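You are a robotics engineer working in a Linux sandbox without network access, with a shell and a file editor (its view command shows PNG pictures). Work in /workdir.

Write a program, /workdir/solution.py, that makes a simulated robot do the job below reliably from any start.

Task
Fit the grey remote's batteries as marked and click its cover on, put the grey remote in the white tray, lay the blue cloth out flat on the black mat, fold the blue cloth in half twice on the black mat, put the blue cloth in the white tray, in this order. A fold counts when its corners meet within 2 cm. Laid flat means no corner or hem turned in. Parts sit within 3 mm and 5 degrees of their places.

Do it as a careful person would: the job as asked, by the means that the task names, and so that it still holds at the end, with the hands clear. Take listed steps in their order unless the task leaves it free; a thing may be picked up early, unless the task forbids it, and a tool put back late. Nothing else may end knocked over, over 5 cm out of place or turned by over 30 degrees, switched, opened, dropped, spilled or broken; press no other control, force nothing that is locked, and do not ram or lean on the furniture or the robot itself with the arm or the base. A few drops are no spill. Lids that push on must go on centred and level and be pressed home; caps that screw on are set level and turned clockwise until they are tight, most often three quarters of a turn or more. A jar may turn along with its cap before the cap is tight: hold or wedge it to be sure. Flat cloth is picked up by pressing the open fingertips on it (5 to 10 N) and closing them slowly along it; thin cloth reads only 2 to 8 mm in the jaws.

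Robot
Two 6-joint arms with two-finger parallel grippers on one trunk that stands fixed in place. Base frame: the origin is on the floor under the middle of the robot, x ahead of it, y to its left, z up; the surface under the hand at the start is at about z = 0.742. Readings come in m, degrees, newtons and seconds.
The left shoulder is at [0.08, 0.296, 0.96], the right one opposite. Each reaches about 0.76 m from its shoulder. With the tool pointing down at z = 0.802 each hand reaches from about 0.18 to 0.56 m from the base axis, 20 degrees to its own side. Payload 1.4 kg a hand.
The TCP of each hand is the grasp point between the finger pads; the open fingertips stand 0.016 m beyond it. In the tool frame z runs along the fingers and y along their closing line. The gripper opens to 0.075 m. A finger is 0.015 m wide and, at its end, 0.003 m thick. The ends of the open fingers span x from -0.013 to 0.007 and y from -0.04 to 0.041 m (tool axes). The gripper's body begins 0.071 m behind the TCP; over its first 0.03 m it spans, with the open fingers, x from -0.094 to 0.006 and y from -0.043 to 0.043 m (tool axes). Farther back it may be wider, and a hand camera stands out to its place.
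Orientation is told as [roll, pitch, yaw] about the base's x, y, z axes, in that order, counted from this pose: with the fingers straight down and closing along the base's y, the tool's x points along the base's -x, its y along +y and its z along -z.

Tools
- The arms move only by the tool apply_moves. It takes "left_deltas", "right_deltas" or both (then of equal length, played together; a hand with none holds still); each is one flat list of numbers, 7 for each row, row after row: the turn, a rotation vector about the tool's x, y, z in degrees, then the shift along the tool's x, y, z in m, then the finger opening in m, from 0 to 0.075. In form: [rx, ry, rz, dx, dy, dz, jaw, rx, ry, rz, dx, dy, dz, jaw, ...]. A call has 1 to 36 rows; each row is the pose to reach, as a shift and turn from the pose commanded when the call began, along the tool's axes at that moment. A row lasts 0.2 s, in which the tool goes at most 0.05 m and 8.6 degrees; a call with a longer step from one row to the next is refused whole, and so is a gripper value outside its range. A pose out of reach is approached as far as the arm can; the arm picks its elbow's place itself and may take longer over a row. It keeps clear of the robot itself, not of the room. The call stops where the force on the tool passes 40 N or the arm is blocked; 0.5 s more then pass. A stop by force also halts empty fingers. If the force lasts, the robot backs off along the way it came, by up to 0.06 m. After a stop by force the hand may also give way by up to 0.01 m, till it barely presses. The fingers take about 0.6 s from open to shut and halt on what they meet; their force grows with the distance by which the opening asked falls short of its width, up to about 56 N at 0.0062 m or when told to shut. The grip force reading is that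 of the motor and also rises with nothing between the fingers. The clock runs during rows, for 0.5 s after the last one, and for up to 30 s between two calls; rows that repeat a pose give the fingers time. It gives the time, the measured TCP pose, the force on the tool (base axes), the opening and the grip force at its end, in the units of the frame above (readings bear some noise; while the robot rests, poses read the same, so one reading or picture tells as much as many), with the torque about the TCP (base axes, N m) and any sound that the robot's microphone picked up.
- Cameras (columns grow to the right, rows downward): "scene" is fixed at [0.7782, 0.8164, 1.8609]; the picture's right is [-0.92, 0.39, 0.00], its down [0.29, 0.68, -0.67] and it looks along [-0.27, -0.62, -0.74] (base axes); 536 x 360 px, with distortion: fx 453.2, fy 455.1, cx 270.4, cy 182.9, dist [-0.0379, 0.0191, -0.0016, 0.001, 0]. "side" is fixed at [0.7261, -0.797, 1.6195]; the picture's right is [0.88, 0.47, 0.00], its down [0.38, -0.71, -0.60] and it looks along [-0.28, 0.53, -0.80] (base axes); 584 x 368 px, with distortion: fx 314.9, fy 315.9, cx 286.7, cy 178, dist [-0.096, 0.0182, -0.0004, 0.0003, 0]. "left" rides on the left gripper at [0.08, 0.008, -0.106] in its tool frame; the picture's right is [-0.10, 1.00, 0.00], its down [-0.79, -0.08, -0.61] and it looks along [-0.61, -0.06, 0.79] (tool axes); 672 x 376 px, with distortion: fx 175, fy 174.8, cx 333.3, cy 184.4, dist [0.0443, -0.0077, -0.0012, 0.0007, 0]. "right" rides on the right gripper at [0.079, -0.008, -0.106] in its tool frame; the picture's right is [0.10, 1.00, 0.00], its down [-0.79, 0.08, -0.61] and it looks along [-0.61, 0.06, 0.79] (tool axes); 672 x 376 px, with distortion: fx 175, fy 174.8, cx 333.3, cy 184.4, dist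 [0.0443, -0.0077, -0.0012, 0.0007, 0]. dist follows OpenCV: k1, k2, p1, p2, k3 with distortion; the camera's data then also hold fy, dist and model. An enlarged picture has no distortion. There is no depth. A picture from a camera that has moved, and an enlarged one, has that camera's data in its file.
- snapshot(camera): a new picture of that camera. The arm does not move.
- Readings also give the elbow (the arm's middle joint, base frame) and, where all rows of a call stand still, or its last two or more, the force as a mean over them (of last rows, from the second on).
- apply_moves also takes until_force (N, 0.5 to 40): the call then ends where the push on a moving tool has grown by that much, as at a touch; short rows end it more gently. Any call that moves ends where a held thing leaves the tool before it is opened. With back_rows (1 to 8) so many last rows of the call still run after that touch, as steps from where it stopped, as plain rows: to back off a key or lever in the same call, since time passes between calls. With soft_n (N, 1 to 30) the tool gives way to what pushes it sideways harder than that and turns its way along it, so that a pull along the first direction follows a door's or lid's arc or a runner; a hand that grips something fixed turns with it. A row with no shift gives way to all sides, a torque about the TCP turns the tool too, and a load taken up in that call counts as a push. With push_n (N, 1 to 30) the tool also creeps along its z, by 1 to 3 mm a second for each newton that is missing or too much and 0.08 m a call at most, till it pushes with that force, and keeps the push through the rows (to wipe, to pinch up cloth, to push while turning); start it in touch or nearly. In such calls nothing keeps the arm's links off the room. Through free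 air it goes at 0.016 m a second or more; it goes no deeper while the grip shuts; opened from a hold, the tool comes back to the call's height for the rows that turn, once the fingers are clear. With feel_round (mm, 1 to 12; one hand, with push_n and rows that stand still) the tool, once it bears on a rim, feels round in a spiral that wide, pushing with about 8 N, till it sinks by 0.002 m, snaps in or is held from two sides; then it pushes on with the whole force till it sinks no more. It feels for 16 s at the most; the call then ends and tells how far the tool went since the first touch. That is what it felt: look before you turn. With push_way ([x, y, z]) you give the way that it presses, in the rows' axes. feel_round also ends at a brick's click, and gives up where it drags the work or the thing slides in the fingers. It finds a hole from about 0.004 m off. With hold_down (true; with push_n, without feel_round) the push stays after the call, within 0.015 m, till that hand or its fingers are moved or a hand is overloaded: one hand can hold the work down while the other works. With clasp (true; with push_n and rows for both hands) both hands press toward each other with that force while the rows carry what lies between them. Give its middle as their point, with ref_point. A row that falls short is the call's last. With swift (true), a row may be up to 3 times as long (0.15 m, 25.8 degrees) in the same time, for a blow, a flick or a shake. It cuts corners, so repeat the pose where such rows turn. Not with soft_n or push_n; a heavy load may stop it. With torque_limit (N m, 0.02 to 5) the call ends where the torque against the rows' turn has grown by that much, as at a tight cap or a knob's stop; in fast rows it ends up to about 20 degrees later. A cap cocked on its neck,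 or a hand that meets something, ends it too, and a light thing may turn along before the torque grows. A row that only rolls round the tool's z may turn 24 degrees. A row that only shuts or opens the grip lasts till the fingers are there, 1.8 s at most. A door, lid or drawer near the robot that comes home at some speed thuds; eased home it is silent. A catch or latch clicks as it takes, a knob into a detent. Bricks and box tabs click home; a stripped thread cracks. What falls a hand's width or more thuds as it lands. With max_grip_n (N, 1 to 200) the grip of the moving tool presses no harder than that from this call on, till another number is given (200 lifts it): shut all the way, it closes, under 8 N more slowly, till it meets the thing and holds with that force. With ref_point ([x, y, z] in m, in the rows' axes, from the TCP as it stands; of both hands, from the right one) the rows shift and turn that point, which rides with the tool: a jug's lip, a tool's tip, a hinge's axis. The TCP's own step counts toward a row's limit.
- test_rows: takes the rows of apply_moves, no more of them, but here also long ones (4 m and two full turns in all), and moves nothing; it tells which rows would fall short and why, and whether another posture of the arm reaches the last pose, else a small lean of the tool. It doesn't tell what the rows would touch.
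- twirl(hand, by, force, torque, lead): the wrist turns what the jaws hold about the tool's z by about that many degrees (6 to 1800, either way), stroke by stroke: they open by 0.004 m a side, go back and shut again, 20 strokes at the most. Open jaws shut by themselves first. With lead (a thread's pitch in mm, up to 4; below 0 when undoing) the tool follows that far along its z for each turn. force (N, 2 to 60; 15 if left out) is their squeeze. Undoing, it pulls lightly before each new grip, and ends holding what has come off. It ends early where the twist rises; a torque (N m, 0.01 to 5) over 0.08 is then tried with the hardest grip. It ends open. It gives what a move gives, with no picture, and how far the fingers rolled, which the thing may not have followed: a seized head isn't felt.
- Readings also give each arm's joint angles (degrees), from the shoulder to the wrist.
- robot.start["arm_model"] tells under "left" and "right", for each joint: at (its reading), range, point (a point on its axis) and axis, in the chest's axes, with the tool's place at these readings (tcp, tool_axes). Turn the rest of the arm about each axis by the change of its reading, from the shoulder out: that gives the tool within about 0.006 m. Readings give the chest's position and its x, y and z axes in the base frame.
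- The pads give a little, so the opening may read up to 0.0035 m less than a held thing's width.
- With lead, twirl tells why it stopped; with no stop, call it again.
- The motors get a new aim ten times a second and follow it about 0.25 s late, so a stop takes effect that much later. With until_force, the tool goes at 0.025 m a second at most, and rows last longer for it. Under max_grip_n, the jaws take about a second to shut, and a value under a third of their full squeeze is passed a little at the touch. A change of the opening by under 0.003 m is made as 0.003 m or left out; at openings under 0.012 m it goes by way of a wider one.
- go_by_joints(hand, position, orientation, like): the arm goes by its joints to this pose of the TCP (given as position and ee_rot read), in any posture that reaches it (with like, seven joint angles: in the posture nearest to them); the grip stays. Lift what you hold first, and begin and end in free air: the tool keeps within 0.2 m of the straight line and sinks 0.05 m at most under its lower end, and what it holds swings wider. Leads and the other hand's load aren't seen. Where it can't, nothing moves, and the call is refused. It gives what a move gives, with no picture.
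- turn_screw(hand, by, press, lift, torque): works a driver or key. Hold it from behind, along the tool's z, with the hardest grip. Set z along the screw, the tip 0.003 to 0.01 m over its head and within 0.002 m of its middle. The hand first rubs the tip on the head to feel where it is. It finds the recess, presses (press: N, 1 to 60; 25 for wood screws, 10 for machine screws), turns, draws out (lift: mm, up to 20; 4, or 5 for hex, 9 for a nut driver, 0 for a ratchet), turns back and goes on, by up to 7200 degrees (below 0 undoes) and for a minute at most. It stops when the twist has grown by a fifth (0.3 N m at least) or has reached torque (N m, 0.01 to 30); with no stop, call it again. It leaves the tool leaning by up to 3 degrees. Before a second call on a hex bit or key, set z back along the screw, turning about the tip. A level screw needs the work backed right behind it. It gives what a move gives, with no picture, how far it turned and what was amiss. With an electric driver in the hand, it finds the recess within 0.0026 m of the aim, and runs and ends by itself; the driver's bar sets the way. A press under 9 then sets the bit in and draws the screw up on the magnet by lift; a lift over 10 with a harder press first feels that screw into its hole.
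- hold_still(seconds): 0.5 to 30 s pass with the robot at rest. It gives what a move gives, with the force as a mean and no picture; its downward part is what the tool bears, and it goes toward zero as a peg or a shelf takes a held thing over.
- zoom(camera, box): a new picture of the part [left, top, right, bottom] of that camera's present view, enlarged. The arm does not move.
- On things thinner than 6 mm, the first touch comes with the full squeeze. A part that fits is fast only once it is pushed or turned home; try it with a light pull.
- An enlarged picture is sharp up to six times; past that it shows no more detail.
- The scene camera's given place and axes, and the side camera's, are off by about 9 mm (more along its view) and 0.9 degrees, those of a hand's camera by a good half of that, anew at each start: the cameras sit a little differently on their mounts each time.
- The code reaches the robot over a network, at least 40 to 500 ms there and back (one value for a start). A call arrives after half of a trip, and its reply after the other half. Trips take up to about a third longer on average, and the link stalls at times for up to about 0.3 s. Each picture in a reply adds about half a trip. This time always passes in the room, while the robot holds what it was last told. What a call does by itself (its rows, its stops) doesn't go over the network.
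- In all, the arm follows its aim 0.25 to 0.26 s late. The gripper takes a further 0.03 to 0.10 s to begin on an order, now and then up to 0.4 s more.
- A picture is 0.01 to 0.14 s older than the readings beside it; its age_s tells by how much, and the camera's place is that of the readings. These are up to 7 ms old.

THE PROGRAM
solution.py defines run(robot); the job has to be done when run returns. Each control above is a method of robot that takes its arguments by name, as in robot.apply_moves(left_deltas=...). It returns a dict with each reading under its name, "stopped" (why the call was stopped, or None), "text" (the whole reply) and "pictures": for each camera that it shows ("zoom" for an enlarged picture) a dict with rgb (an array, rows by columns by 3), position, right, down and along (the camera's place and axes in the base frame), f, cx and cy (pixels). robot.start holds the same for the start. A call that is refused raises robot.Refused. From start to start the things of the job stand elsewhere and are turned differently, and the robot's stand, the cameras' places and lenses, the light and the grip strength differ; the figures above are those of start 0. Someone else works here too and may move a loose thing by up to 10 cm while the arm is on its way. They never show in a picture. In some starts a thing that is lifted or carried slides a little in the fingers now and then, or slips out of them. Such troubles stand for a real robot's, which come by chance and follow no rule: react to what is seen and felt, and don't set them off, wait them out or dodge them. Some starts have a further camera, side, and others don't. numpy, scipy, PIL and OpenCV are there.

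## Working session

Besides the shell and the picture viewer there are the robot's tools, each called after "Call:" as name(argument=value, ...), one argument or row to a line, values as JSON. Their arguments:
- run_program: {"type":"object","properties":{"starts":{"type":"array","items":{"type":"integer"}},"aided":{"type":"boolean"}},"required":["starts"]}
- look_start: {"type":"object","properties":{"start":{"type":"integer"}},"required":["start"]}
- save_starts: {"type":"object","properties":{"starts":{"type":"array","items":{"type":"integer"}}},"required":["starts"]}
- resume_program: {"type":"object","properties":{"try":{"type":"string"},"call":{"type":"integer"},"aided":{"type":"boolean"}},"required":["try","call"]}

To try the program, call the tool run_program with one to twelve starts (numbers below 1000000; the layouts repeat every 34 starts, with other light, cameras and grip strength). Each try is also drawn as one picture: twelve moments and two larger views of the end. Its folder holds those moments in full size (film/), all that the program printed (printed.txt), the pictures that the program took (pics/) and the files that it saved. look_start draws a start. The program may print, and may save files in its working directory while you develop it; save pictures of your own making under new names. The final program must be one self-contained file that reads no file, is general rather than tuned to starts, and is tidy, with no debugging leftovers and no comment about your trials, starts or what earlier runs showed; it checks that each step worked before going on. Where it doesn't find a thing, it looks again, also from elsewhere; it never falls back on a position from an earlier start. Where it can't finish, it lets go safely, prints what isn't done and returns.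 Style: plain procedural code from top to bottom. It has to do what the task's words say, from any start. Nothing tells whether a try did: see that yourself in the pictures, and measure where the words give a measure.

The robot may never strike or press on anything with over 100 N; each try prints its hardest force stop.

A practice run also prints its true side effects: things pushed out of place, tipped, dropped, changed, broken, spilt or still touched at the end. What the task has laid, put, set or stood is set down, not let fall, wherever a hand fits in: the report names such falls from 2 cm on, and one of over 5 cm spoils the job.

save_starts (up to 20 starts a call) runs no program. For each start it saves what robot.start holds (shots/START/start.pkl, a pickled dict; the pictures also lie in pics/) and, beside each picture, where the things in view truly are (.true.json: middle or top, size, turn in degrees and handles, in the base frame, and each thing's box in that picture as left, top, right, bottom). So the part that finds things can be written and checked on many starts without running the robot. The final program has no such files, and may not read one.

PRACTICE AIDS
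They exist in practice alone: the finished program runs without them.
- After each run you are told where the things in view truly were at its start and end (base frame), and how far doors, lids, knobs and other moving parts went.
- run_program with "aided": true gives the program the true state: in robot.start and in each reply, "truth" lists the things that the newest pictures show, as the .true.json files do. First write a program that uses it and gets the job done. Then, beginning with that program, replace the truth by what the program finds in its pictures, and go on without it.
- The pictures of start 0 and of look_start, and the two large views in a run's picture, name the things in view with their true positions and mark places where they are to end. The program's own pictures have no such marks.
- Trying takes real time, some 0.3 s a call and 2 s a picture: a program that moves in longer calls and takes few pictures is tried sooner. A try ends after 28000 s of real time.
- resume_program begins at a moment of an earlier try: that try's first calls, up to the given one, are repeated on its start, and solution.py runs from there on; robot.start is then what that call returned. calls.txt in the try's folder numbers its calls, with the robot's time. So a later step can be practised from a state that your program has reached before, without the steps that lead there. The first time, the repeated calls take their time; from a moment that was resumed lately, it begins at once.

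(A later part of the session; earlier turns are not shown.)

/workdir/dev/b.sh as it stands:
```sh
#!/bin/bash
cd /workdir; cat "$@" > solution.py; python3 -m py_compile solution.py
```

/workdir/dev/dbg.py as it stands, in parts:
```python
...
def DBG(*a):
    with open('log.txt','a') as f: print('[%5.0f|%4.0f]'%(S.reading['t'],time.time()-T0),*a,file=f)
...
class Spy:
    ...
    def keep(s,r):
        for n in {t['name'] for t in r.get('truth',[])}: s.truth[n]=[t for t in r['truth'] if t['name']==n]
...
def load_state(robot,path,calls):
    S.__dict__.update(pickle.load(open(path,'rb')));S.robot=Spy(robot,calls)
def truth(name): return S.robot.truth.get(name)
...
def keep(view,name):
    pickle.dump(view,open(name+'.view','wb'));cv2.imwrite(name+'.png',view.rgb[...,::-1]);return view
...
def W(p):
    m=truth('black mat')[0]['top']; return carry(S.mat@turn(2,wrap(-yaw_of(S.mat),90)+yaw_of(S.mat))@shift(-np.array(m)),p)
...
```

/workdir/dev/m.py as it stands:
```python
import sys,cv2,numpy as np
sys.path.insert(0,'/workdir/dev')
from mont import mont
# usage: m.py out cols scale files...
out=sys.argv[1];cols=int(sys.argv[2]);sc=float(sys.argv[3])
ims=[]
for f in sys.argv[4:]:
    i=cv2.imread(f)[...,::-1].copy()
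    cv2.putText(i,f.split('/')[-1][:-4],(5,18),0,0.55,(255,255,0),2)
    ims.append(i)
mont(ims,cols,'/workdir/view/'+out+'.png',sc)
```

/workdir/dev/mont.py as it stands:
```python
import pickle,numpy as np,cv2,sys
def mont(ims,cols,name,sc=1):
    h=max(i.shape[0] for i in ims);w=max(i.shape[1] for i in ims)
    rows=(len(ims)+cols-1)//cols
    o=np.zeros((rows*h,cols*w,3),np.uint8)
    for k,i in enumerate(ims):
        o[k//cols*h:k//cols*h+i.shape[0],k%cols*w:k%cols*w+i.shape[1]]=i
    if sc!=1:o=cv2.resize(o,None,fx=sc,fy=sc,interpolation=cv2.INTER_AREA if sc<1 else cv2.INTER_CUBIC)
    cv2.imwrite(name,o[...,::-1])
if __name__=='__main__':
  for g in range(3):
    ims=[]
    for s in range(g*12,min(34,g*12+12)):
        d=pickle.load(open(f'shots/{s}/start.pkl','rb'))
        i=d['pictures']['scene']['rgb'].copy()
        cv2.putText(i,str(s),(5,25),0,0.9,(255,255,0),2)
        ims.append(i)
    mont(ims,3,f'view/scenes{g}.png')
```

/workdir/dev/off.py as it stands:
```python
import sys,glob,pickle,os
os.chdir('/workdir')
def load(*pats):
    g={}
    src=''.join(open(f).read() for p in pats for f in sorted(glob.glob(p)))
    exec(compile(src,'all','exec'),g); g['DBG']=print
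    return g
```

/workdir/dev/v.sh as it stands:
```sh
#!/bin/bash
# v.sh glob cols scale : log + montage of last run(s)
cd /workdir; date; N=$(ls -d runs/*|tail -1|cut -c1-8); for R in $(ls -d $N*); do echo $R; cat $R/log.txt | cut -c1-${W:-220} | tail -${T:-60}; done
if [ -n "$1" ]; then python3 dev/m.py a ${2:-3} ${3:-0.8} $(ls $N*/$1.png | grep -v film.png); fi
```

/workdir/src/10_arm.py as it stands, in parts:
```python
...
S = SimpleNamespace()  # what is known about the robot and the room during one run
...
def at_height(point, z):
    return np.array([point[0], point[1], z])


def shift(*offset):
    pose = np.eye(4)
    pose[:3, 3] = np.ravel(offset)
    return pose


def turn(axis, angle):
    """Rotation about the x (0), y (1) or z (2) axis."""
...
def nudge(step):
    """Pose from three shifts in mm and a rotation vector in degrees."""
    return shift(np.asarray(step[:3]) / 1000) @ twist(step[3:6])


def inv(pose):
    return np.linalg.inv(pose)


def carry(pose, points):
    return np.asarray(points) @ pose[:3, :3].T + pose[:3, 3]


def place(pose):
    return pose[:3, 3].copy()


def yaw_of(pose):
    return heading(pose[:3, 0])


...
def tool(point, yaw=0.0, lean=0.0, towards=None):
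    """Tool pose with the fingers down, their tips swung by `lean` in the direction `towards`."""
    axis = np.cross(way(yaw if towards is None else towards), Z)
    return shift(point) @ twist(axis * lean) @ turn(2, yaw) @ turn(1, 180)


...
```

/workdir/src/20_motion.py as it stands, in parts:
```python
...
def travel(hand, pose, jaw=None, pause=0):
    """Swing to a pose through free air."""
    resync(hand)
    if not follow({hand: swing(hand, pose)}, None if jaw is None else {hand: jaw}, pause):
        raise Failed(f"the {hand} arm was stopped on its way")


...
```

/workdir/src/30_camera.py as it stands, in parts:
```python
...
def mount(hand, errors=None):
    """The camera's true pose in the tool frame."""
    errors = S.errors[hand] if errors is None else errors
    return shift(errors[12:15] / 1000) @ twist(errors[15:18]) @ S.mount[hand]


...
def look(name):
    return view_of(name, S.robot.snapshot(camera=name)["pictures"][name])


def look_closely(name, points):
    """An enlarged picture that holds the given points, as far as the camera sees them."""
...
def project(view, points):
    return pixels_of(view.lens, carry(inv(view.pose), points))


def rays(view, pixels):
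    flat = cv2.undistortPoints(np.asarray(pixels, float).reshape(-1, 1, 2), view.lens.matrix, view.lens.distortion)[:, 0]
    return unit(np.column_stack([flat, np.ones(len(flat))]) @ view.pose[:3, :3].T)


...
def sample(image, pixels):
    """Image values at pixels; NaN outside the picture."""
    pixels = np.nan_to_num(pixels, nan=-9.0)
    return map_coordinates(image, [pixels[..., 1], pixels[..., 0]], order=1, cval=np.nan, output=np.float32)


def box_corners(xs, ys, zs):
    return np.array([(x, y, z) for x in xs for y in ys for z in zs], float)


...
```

```bash
cd /workdir; W=260 dev/v.sh; ls -la --time-style=full-iso runs/026*/cal.pkl
```

```text
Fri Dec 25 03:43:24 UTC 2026
runs/026_start0
[   40|  43] calib right 8 [  0.13  -0.3   -0.11  -0.07   1.09   2.1   -0.78 -11.84  -2.21  -0.11  -0.6    0.84   0.62  -2.65  -5.67  -0.09  -0.33   0.05] [2.6 1.6 1.  2.2 1.5 1.2 2.4 1.1]
[   72|  74] calib left 6 [  0.02   0.3    0.02  -1.34   2.09  -1.81  -9.16 -14.62  -3.07   0.05  -1.18  -0.14  -0.62   5.59  -5.74   0.04  -0.4    0.01] [1.3 1.  1.3 2.5 2.8 1.5]
[   77|  76] mat [ 0.4841 -0.0876  0.742 ] 0.46573226380175825 [0.486, -0.08, 0.742] {'scene': [1.0399999618530273, 1.0, 0.9599999785423279], 'right': [1.0399999618530273, 1.0, 0.9599999785423279], 'left': [1.0499999523162842, 0.9900000095367432, 0.94999998807
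[   77|  77] STATE cal call 39
runs/026_start11
[   38|  45] calib right 8 [  0.05  -0.06   0.18   0.33   0.99  -1.76   4.71   7.59  -2.15   0.03  -1.01   0.29   3.42  -2.38 -10.61  -0.24   0.47  -0.02] [4.  1.4 2.  1.5 2.  1.7 2.3 1. ]
[   71|  75] calib left 6 [ 0.01 -0.15  0.14 -0.31 -1.1   2.51  4.57  8.54 -3.11  0.16 -0.97 -0.03 -3.7   3.87  0.98 -0.63  0.01 -0.06] [3.  1.2 0.8 2.  1.2 1. ]
[   76|  78] mat [ 0.5394 -0.127   0.742 ] -0.24790495726021053 [0.536, -0.13, 0.742] {'scene': [1.0499999523162842, 0.9800000190734863, 0.9700000286102295], 'right': [1.0, 0.9900000095367432, 1.0099999904632568], 'left': [1.0199999809265137, 0.980000019073486
[   76|  79] STATE cal call 39
runs/026_start20
[   42|  44] calib right 8 [ 0.12 -0.06 -0.05  3.79  2.47  3.83 16.3  -7.79 -3.71  0.17 -0.65  0.8   3.12  0.57 -2.77  0.11 -0.31  0.05] [2.2 2.5 1.  2.4 1.5 1.5 1.7 0.8]
[   75|  73] calib left 6 [-0.07 -0.28 -0.18  2.3  -1.29 -0.57  7.64 -7.04 -4.82  0.04 -0.49  0.47 -8.73 -1.43  0.24  0.21 -0.35  0.02] [2.  1.7 1.3 2.2 1.9 1.5]
[   80|  76] mat [ 0.4865 -0.0872  0.742 ] 0.23050695741114516 [0.486, -0.08, 0.742] {'scene': [1.0299999713897705, 1.0099999904632568, 0.949999988079071], 'right': [1.0199999809265137, 1.0099999904632568, 0.9700000286102295], 'left': [1.0199999809265137, 1.00
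[   80|  78] STATE cal call 39
runs/026_start27
[   35|  40] calib right 7 [  0.13   0.06  -0.15   0.85   0.65   0.19  -1.01 -15.82  -3.12  -0.1   -0.84   0.84   0.75   2.54   0.43   0.62   0.41  -0.01] [1.4 3.1 2.5 2.  1.  1.2 0.4]
[   67|  69] calib left 7 [ -0.11  -0.05  -0.25   2.98  -1.06   0.74  -1.74 -13.81  -5.68   0.28  -1.01   0.76   6.7    4.55  -3.43   0.29   0.1   -0.03] [1.6 0.8 2.8 2.6 1.4 1.6 1. ]
[   69|  70] mat [0.4279 0.0082 0.742 ] 0.720760571235705 [0.436, 0.02, 0.742] {'scene': [1.0499999523162842, 1.0, 0.949999988079071], 'right': [1.0299999713897705, 0.9900000095367432, 0.9800000190734863], 'left': [0.9900000095367432, 0.9900000095367432, 1.019
[   69|  72] STATE cal call 37
runs/026_start5
[   44|  45] calib right 7 [ -0.01  -0.17  -0.33   1.69   0.02   3.44 -15.2   -7.06  -4.38  -0.12  -0.64  -0.06   0.37  -3.14  -0.21   0.29   0.26   0.06] [2.7 1.6 1.9 1.5 0.9 1.4 0.9]
[   81|  75] calib left 7 [ -0.03  -0.15  -0.29  -0.94  -1.49  -2.3  -24.43  -4.6   -1.96   0.31  -0.52   0.23  -7.48   0.7    2.28  -0.1    0.31   0.03] [2.4 1.1 4.2 2.  2.  1.1 1. ]
[   84|  76] mat [ 0.4161 -0.0356  0.742 ] -0.19654865641782343 [0.436, -0.03, 0.742] {'scene': [1.0499999523162842, 1.0099999904632568, 0.9399999976158142], 'right': [1.059999942779541, 1.0, 0.9399999976158142], 'left': [1.0700000524520874, 1.0, 0.93999999761
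[   84|  79] STATE cal call 37
runs/026_start9
[   36|  49] calib right 8 [ -0.05   0.14  -0.09  -2.76  -0.55  -0.83 -21.81  -6.88   0.8   -0.34  -0.61  -0.37   3.56   1.06  -9.69  -0.09  -0.2   -0.02] [4.1 2.2 2.6 1.3 0.8 1.8 1.6 2.4]
[   67|  79] calib left 6 [ 0.1  -0.05  0.01  2.21  0.73 -1.26  3.65 -8.9  -4.75  0.31 -0.68 -0.66 -4.38 10.71 -1.09 -0.42  0.48 -0.01] [3.9 0.6 3.  2.9 1.2 0.9]
[   72|  82] mat [ 0.4771 -0.1894  0.742 ] -0.4007222283246029 [0.486, -0.18, 0.742] {'scene': [1.0499999523162842, 0.9900000095367432, 0.9599999785423279], 'right': [1.0700000524520874, 0.9900000095367432, 0.9399999976158142], 'left': [1.0700000524520874, 0.9
[   72|  84] STATE cal call 39
-rw-r--r-- 1 agent agent 7215 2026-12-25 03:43:14.572056984 +0000 runs/026_start0/cal.pkl
-rw-r--r-- 1 agent agent 6928 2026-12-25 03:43:15.678838535 +0000 runs/026_start11/cal.pkl
-rw-r--r-- 1 agent agent 7219 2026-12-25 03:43:15.786692292 +0000 runs/026_start20/cal.pkl
-rw-r--r-- 1 agent agent 7930 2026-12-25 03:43:07.474383107 +0000 runs/026_start27/cal.pkl
-rw-r--r-- 1 agent agent 7784 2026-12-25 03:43:10.472262221 +0000 runs/026_start5/cal.pkl
-rw-r--r-- 1 agent agent 6928 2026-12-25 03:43:15.437614243 +0000 runs/026_start9/cal.pkl
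```

View /workdir/start0/pics/000_scene.png

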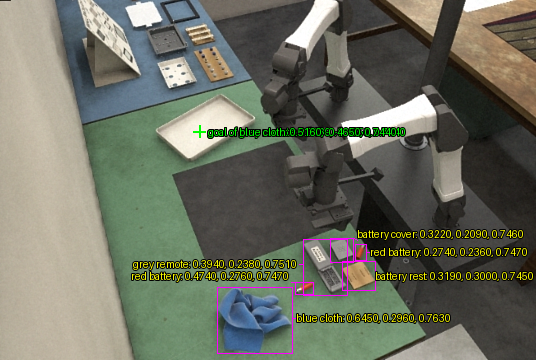

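```bash
cd /workdir
cat > dev/e9.py <<'EOF'
def cam_at(h,eye,yaw):
    p=tool([0,0,0],yaw); return shift(eye-place(p@mount(h)))@p
@guard
def run(robot):
    load_state(robot,'/workdir/runs/026_start0/cal.pkl',39); look('scene');h='left'
    r=truth('grey remote')[0];c=truth('battery cover')[0];b=truth('red battery')[0]
    DBG(r,c,b,truth('battery rest'))
    R,C,B=[W(np.array(t['middle'])) for t in (r,c,b)]
    pickle.dump((R,C,B,r,c,b,yaw_of(S.mat)),open('t.pkl','wb'))
    bay=R+0.04*Y
    k=0
    for off,yaw in(((-.02,0,.165),0),((-.09,0,.16),0),((0,-.09,.16),80),((0,.09,.16),-80),((-.05,.05,.16),-40)):
        travel(h,cam_at(h,at_height(bay,.742)+off,yaw),pause=3)
        keep(look_closely(h,bay+box_corners((-.03,.03),(-.045,.045),(0,))),'bay%d'%k)
        keep(look_closely(h,C+box_corners((-.03,.03),(-.035,.035),(0,))),'cov%d'%k)
        keep(look(h),'all%d'%k)
        k+=1
EOF
dev/b.sh src/[123]*.py dev/dbg.py dev/e9.py
```

```text
(no output)
```

Call:
resume_program(
  try="026_start0",
  call=39,
  aided=true,
)

```text
start 0: the program ran to its end; ended at 78 s after 1 calls; force stops 0; side effects: none; picture: runs/027_start0/film.png
truly, at the start (base frame, m): grey remote middle [0.394, 0.238, 0.751], turned -89.0 degrees; red battery middle [0.274, 0.236, 0.747], turned -140.0 degrees; red battery middle [0.474, 0.276, 0.747], turned 5.0 degrees; battery cover middle [0.322, 0.209, 0.746], turned -93.0 degrees; white tray top [0.516, -0.465, 0.744], turned -70.0 degrees; blue cloth middle [0.645, 0.296, 0.763], its own corners [[0.549, 0.357, 0.741], [0.558, 0.257, 0.741], [0.701, 0.225, 0.746], [0.655, 0.39, 0.741]], 23% lying open; black mat top [0.486, -0.08, 0.742], turned -90.0 degrees; battery rest middle [0.319, 0.3, 0.745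], turned -90.0 degrees
truly, at the end (base frame, m): grey remote middle [0.394, 0.238, 0.751], turned -89.0 degrees; red battery middle [0.274, 0.236, 0.747], turned -140.0 degrees; red battery middle [0.474, 0.276, 0.747], turned 5.0 degrees; battery cover middle [0.322, 0.209, 0.746], turned -93.0 degrees; white tray top [0.516, -0.465, 0.744], turned -70.0 degrees; blue cloth middle [0.645, 0.296, 0.763], its own corners [[0.549, 0.357, 0.741], [0.558, 0.257, 0.741], [0.701, 0.225, 0.746], [0.655, 0.39, 0.741]], 23% lying open; black mat top [0.486, -0.08, 0.742], turned -90.0 degrees; battery rest middle [0.319, 0.3, 0.745], turned -90.0 degrees; white tray middle [0.516, -0.465, 0.752], turned -70.0 degrees; round lens middle [0.336, -0.755, 0.758], turned -90.0 degrees; round lens middle [0.386, -0.755, 0.758], turned -90.0 degrees
```

```bash
cd /workdir; W=1500 dev/v.sh 'bay*' 2 1
```

```text
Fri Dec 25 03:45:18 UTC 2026
runs/027_start0
[   77|  45] {'name': 'grey remote', 'centre': [0.394, 0.238, 0.751], 'size': [0.17, 0.048, 0.022], 'yaw': -89.0, 'tilt': 0, 'foot_top_z': [0.74, 0.762]} {'name': 'battery cover', 'centre': [0.322, 0.209, 0.746], 'size': [0.061, 0.048, 0.012], 'yaw': -93.0, 'tilt': 0, 'foot_top_z': [0.74, 0.751]} {'name': 'red battery', 'centre': [0.274, 0.236, 0.747], 'size': [0.05, 0.014, 0.015], 'yaw': -140.0, 'tilt': 0, 'foot_top_z': [0.74, 0.754]} [{'name': 'battery rest', 'centre': [0.319, 0.3, 0.745], 'size': [0.07, 0.066, 0.011], 'yaw': -90.0, 'tilt': 0, 'foot_top_z': [0.74, 0.751]}]
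[   77|  45] Traceback (most recent call last):
  File "solution.py", line 723, in run
    try: f(robot)
         ~^^^^^^^
  File "solution.py", line 740, in run
    R,C,B=[W(np.array(t['middle'])) for t in (r,c,b)]
                      ~^^^^^^^^^^
KeyError: 'middle'
ls: cannot access 'runs/027*/bay*.png': No such file or directory
Traceback (most recent call last):
  File "/workdir/dev/m.py", line 11, in <module>
    mont(ims,cols,'/workdir/view/'+out+'.png',sc)
    ~~~~^^^^^^^^^^^^^^^^^^^^^^^^^^^^^^^^^^^^^^^^^
  File "/workdir/dev/mont.py", line 3, in mont
    h=max(i.shape[0] for i in ims);w=max(i.shape[1] for i in ims)
ValueError: max() iterable argument is empty
```

View /workdir/view/a.png

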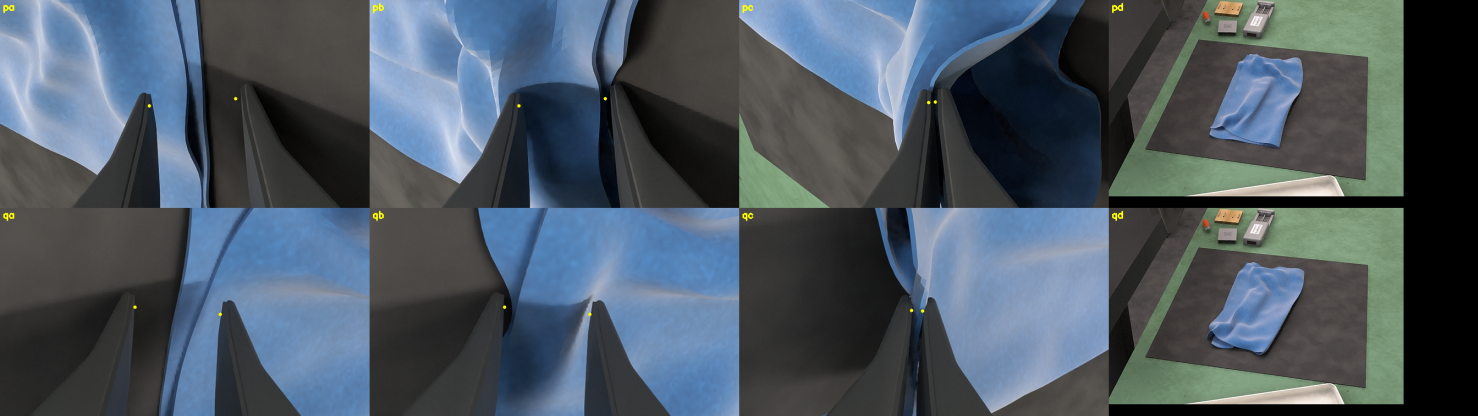

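```bash
cd /workdir; sed -i "s/t\['middle'\]/t['centre']/" dev/e9.py; dev/b.sh src/[123]*.py dev/dbg.py dev/e9.py
```

```text
(no output)
```

Call:
resume_program(
  try="026_start0",
  call=39,
  aided=true,
)

```text
start 0: the program ran to its end; ended at 102 s after 21 calls; force stops 0; side effects: none; picture: runs/028_start0/film.png
truly, at the start (base frame, m): grey remote middle [0.394, 0.238, 0.751], turned -89.0 degrees; red battery middle [0.274, 0.236, 0.747], turned -140.0 degrees; red battery middle [0.474, 0.276, 0.747], turned 5.0 degrees; battery cover middle [0.322, 0.209, 0.746], turned -93.0 degrees; white tray top [0.516, -0.465, 0.744], turned -70.0 degrees; blue cloth middle [0.645, 0.296, 0.763], its own corners [[0.549, 0.357, 0.741], [0.558, 0.257, 0.741], [0.701, 0.225, 0.746], [0.655, 0.39, 0.741]], 23% lying open; black mat top [0.486, -0.08, 0.742], turned -90.0 degrees; battery rest middle [0.319, 0.3, 0.745], turned -90.0 degrees
truly, at the end (base frame, m): grey remote middle [0.394, 0.238, 0.751], turned -89.0 degrees; red battery middle [0.274, 0.236, 0.747], turned -140.0 degrees; red battery middle [0.474, 0.276, 0.747], turned 5.0 degrees; battery cover middle [0.322, 0.209, 0.746], turned -93.0 degrees; white tray top [0.516, -0.465, 0.744], turned -70.0 degrees; blue cloth middle [0.645, 0.296, 0.763], its own corners [[0.549, 0.357, 0.741], [0.558, 0.257, 0.741], [0.701, 0.225, 0.746], [0.655, 0.39, 0.741]], 23% lying open; black mat top [0.486, -0.08, 0.742], turned -90.0 degrees; battery rest middle [0.319, 0.3, 0.745], turned -90.0 degrees; white tray middle [0.516, -0.465, 0.752], turned -70.0 degrees; round lens middle [0.336, -0.755, 0.758], turned -90.0 degrees; round lens middle [0.386, -0.755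, 0.758], turned -90.0 degrees
```

```bash
cd /workdir; W=200 dev/v.sh 'bay*' 2 1
```

```text
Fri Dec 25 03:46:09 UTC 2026
runs/028_start0
[   77|   1] {'name': 'grey remote', 'centre': [0.394, 0.238, 0.751], 'size': [0.17, 0.048, 0.022], 'yaw': -89.0, 'tilt': 0, 'foot_top_z': [0.74, 0.762]} {'name': 'battery cover', 'centre': [0.322, 0.
```

View /workdir/view/a.png

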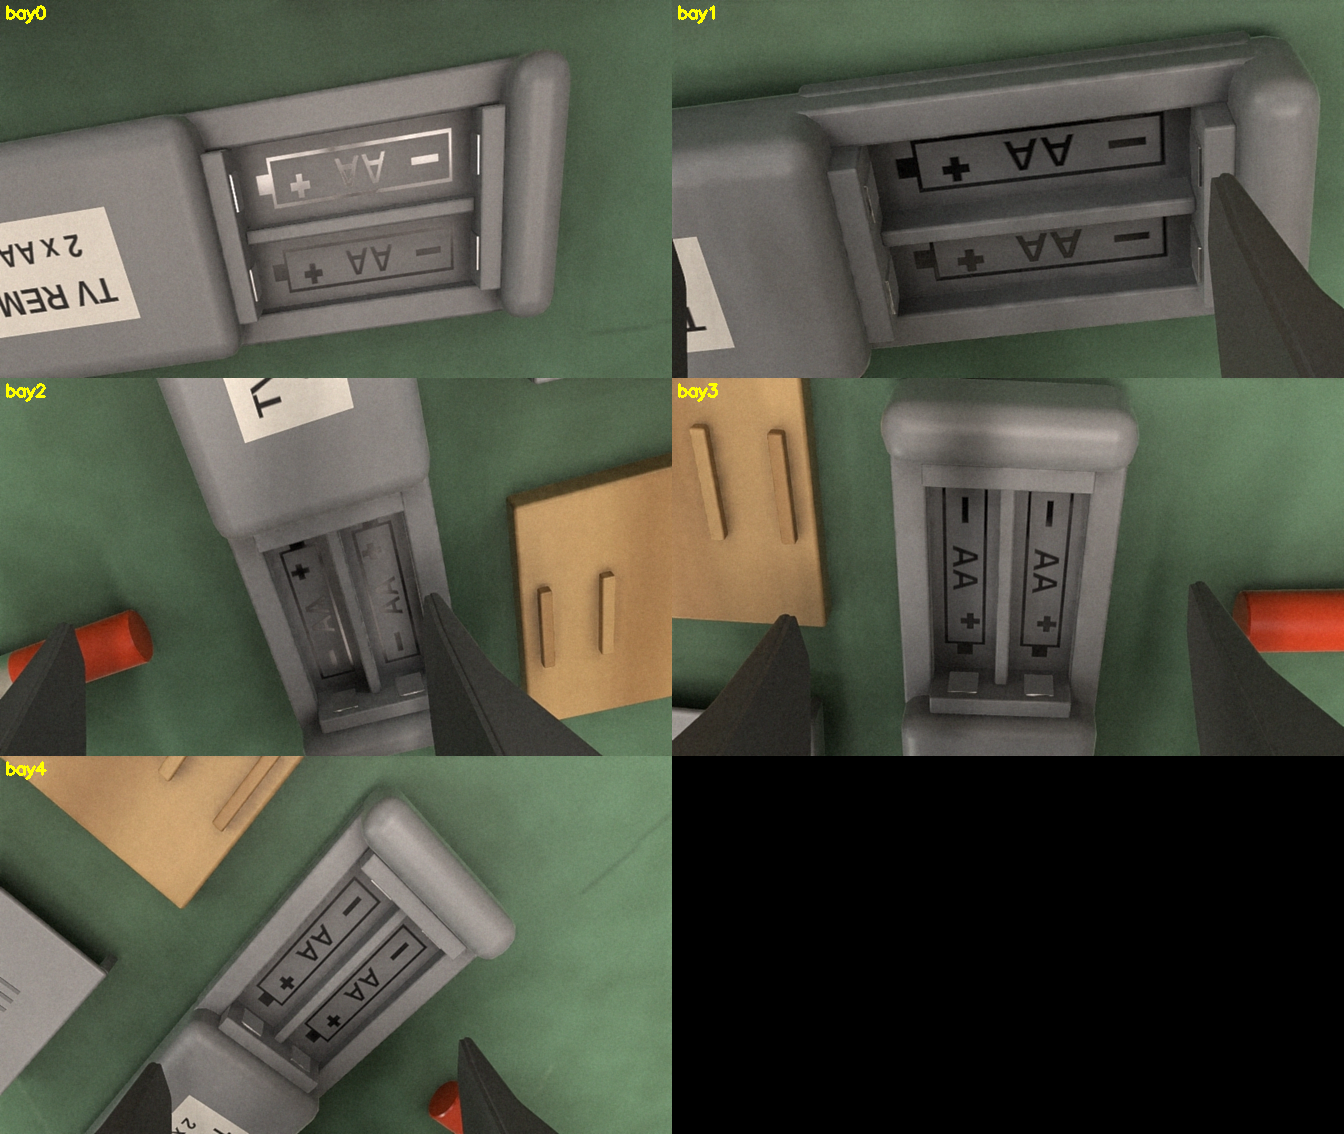

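```bash
cd /workdir; cat > dev/t.py <<'EOF'
import sys;sys.path.insert(0,'/workdir/dev')
from off import *
globals().update(load('src/[123]*.py'))
np.set_printoptions(precision=1,suppress=True,linewidth=170)
D='runs/028_start0/'
S.__dict__.update(pickle.load(open('runs/026_start0/cal.pkl','rb')))
R,C,B,r,c,b,my=pickle.load(open(D+'t.pkl','rb'))
P=shift(at_height(R,.74))@turn(2,r['yaw']+my+180)
V=[pickle.load(open(D+'bay%d.view'%k,'rb')) for k in range(5)]
def tri(obs):
    A=np.zeros((3,3));bb=np.zeros(3)
    for k,p in obs.items():
        d=rays(V[k],[p])[0];M=np.eye(3)-np.outer(d,d);A+=M;bb+=M@place(V[k].pose)
    x=np.linalg.solve(A,bb)
    return carry(inv(P),x)*1000,[np.round(project(V[k],x[None])[0]-p,0).tolist() for k,p in obs.items()]
for n,o in dict(
 lab1={0:(104,207),1:(25,236),2:(353,30),4:(186,341)},
 lab2={0:(140,318),1:(62,347),2:(245,65)},
 plusA={0:(300,186),1:(283,168),2:(370,172),3:(297,243),4:(287,228)},
 plusB={0:(313,273),1:(298,260),2:(300,193),3:(374,245),4:(334,265)},
 minusA={0:(425,159),1:(456,143),2:(399,266),3:(293,132),4:(352,151)},
 minusB={0:(427,251),1:(460,237),2:(336,285),3:(374,135),4:(399,193)},
 w1a={0:(203,153),1:(158,152),2:(404,113),3:(258,338),4:(219,268)},
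 w1b={0:(242,322),1:(198,343),2:(259,173),3:(397,339),4:(311,336)},
 w2a={0:(505,105),1:(562,124),3:(249,88),4:(373,97)},
 w2b={0:(498,288),2:(323,350),3:(424,95),4:(466,190)},
 ribL={0:(248,238),1:(214,240),3:(329,306),4:(279,282)},
 ribR={0:(472,204),1:(521,206),2:(375,313),4:(403,160)},
).items(): print(n,*tri(o))
EOF
python3 dev/t.py; python3 dev/m.py a 2 1 runs/028_start0/cov*.png
```

```text
lab1 [-9.1  9.  25.7] [[-2.0, -0.0], [-3.0, -0.0], [2.0, 1.0], [3.0, -0.0]]
lab2 [ -8.9 -13.   25.5] [[-0.0, 1.0], [-1.0, -1.0], [0.0, 1.0]]
plusA [30.2  6.   7.8] [[-0.0, 1.0], [-1.0, -1.0], [0.0, 1.0], [-0.0, -1.0], [0.0, 0.0]]
plusB [ 30.5 -12.2   7.9] [[1.0, 1.0], [-1.0, -2.0], [-0.0, 1.0], [-1.0, -0.0], [-0.0, 1.0]]
minusA [58.8  7.6  8.7] [[1.0, 1.0], [-1.0, -1.0], [-0.0, -0.0], [-2.0, -0.0], [1.0, 1.0]]
minusB [ 59.1 -10.1   9.3] [[3.0, -1.0], [1.0, -2.0], [-1.0, -2.0], [-1.0, 1.0], [0.0, 3.0]]
w1a [12.3 15.4 19.6] [[-2.0, -2.0], [-3.0, 12.0], [-1.0, -0.0], [-4.0, -8.0], [-2.0, 1.0]]
w1b [ 14.  -17.7  22.8] [[3.0, 2.0], [6.0, 2.0], [-1.0, -4.0], [-4.0, 0.0], [-1.0, 2.0]]
w2a [73.1 15.3 20.6] [[0.0, 0.0], [-1.0, -1.0], [-2.0, -2.0], [1.0, 3.0]]
w2b [ 73.2 -18.1  19.1] [[-0.0, -0.0], [-1.0, 1.0], [-3.0, -4.0], [-1.0, 2.0]]
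ribL [17.9 -1.8 15.2] [[2.0, 1.0], [-1.0, -1.0], [-2.0, -2.0], [-0.0, 3.0]]
ribR [67.7 -1.4 15.5] [[-0.0, 2.0], [-3.0, -1.0], [1.0, 1.0], [1.0, -1.0]]
```

View /workdir/view/a.png

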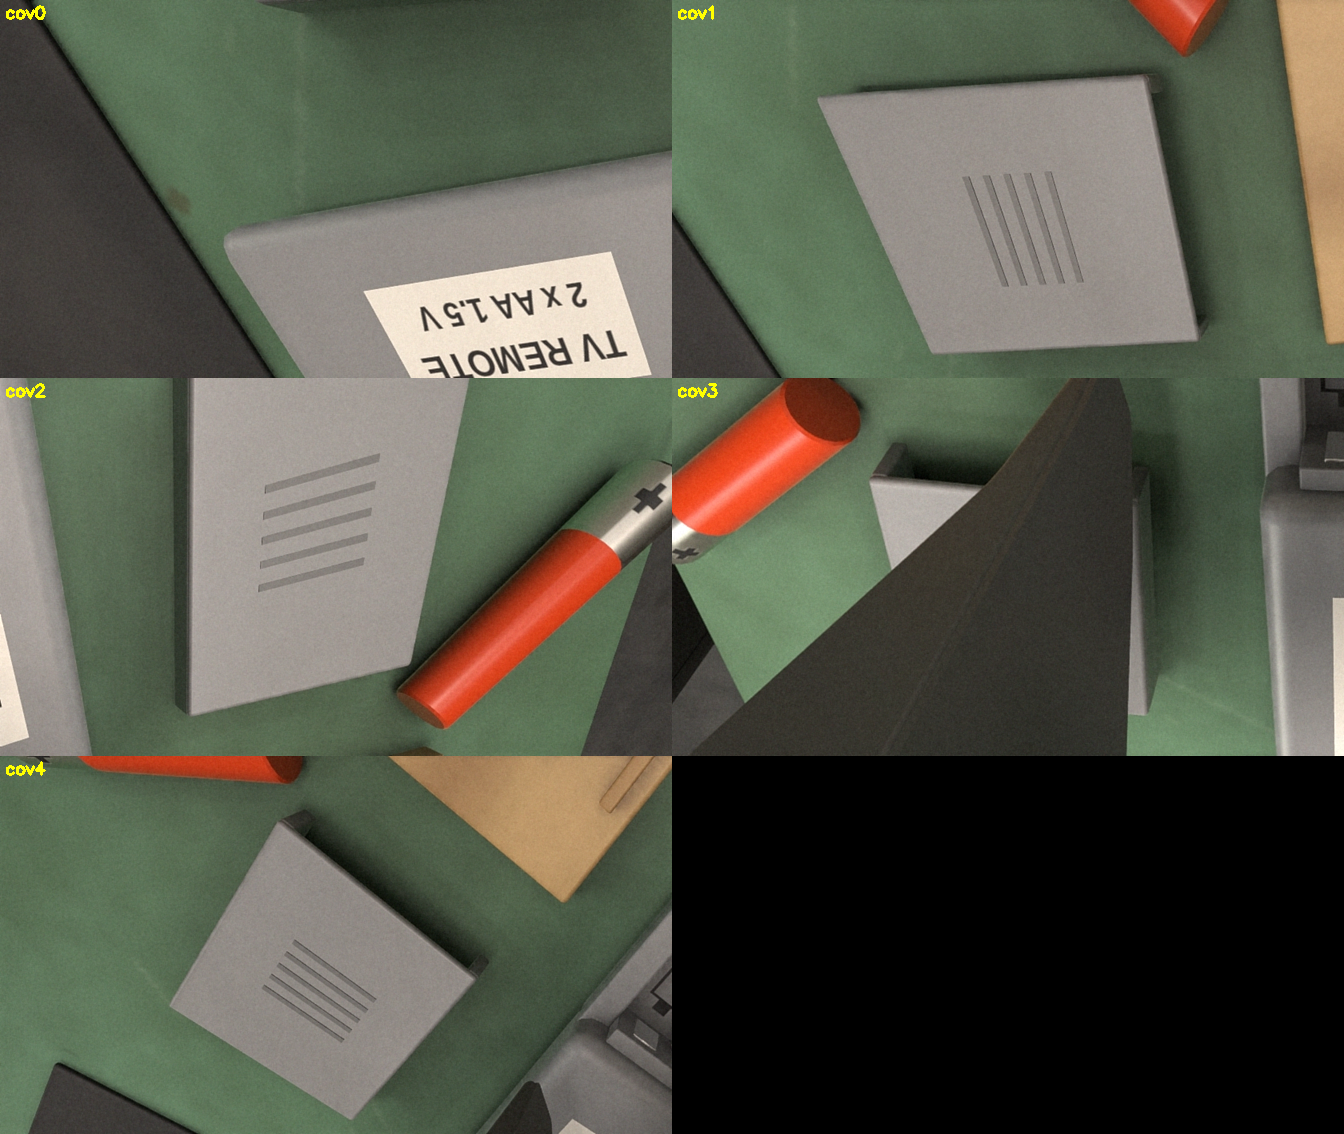

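```bash
cd /workdir; cat > dev/t2.py <<'EOF'
exec(open('/workdir/dev/t.py').read().split('for n,o in dict')[0])
P=P@nudge([0,-1.8,3.5,0,-0.6,0.35])
def ortho(v,z,x0=0,x1=90,y0=-28,y1=28,s=7.5):
    xs,ys=np.meshgrid(np.arange(x0,x1,1/s),np.arange(y1,y0,-1/s))
    px=project(v,carry(P,np.stack([xs,ys,xs*0+z],-1)/1000))
    im=np.nan_to_num(np.stack([sample(v.rgb[...,k].astype(np.float32),px) for k in(2,1,0)],-1))
    im=np.clip((im-30)*1.9,0,255).astype(np.uint8).copy()
    for x in range(x0,x1,5):
        for y in range(-25,26,5): cv2.circle(im,(int((x-x0)*s),int((y1-y)*s)),1,(0,255,255) if x%10==0 and y%10==0 else (0,0,255),-1)
        if x%10==0: cv2.putText(im,str(x),(int((x-x0)*s)-6,12),0,.4,(0,255,255))
    cv2.putText(im,'z%g'%z,(5,30),0,.5,(0,255,255))
    return im
cv2.imwrite('view/a.png',np.vstack([np.hstack([ortho(V[a],z),ortho(V[b],z)]) for a,b,z in((4,1,4.5),(0,3,16.5),(4,1,16.5))]))
EOF
python3 dev/t2.py
```

```text
(no output)
```

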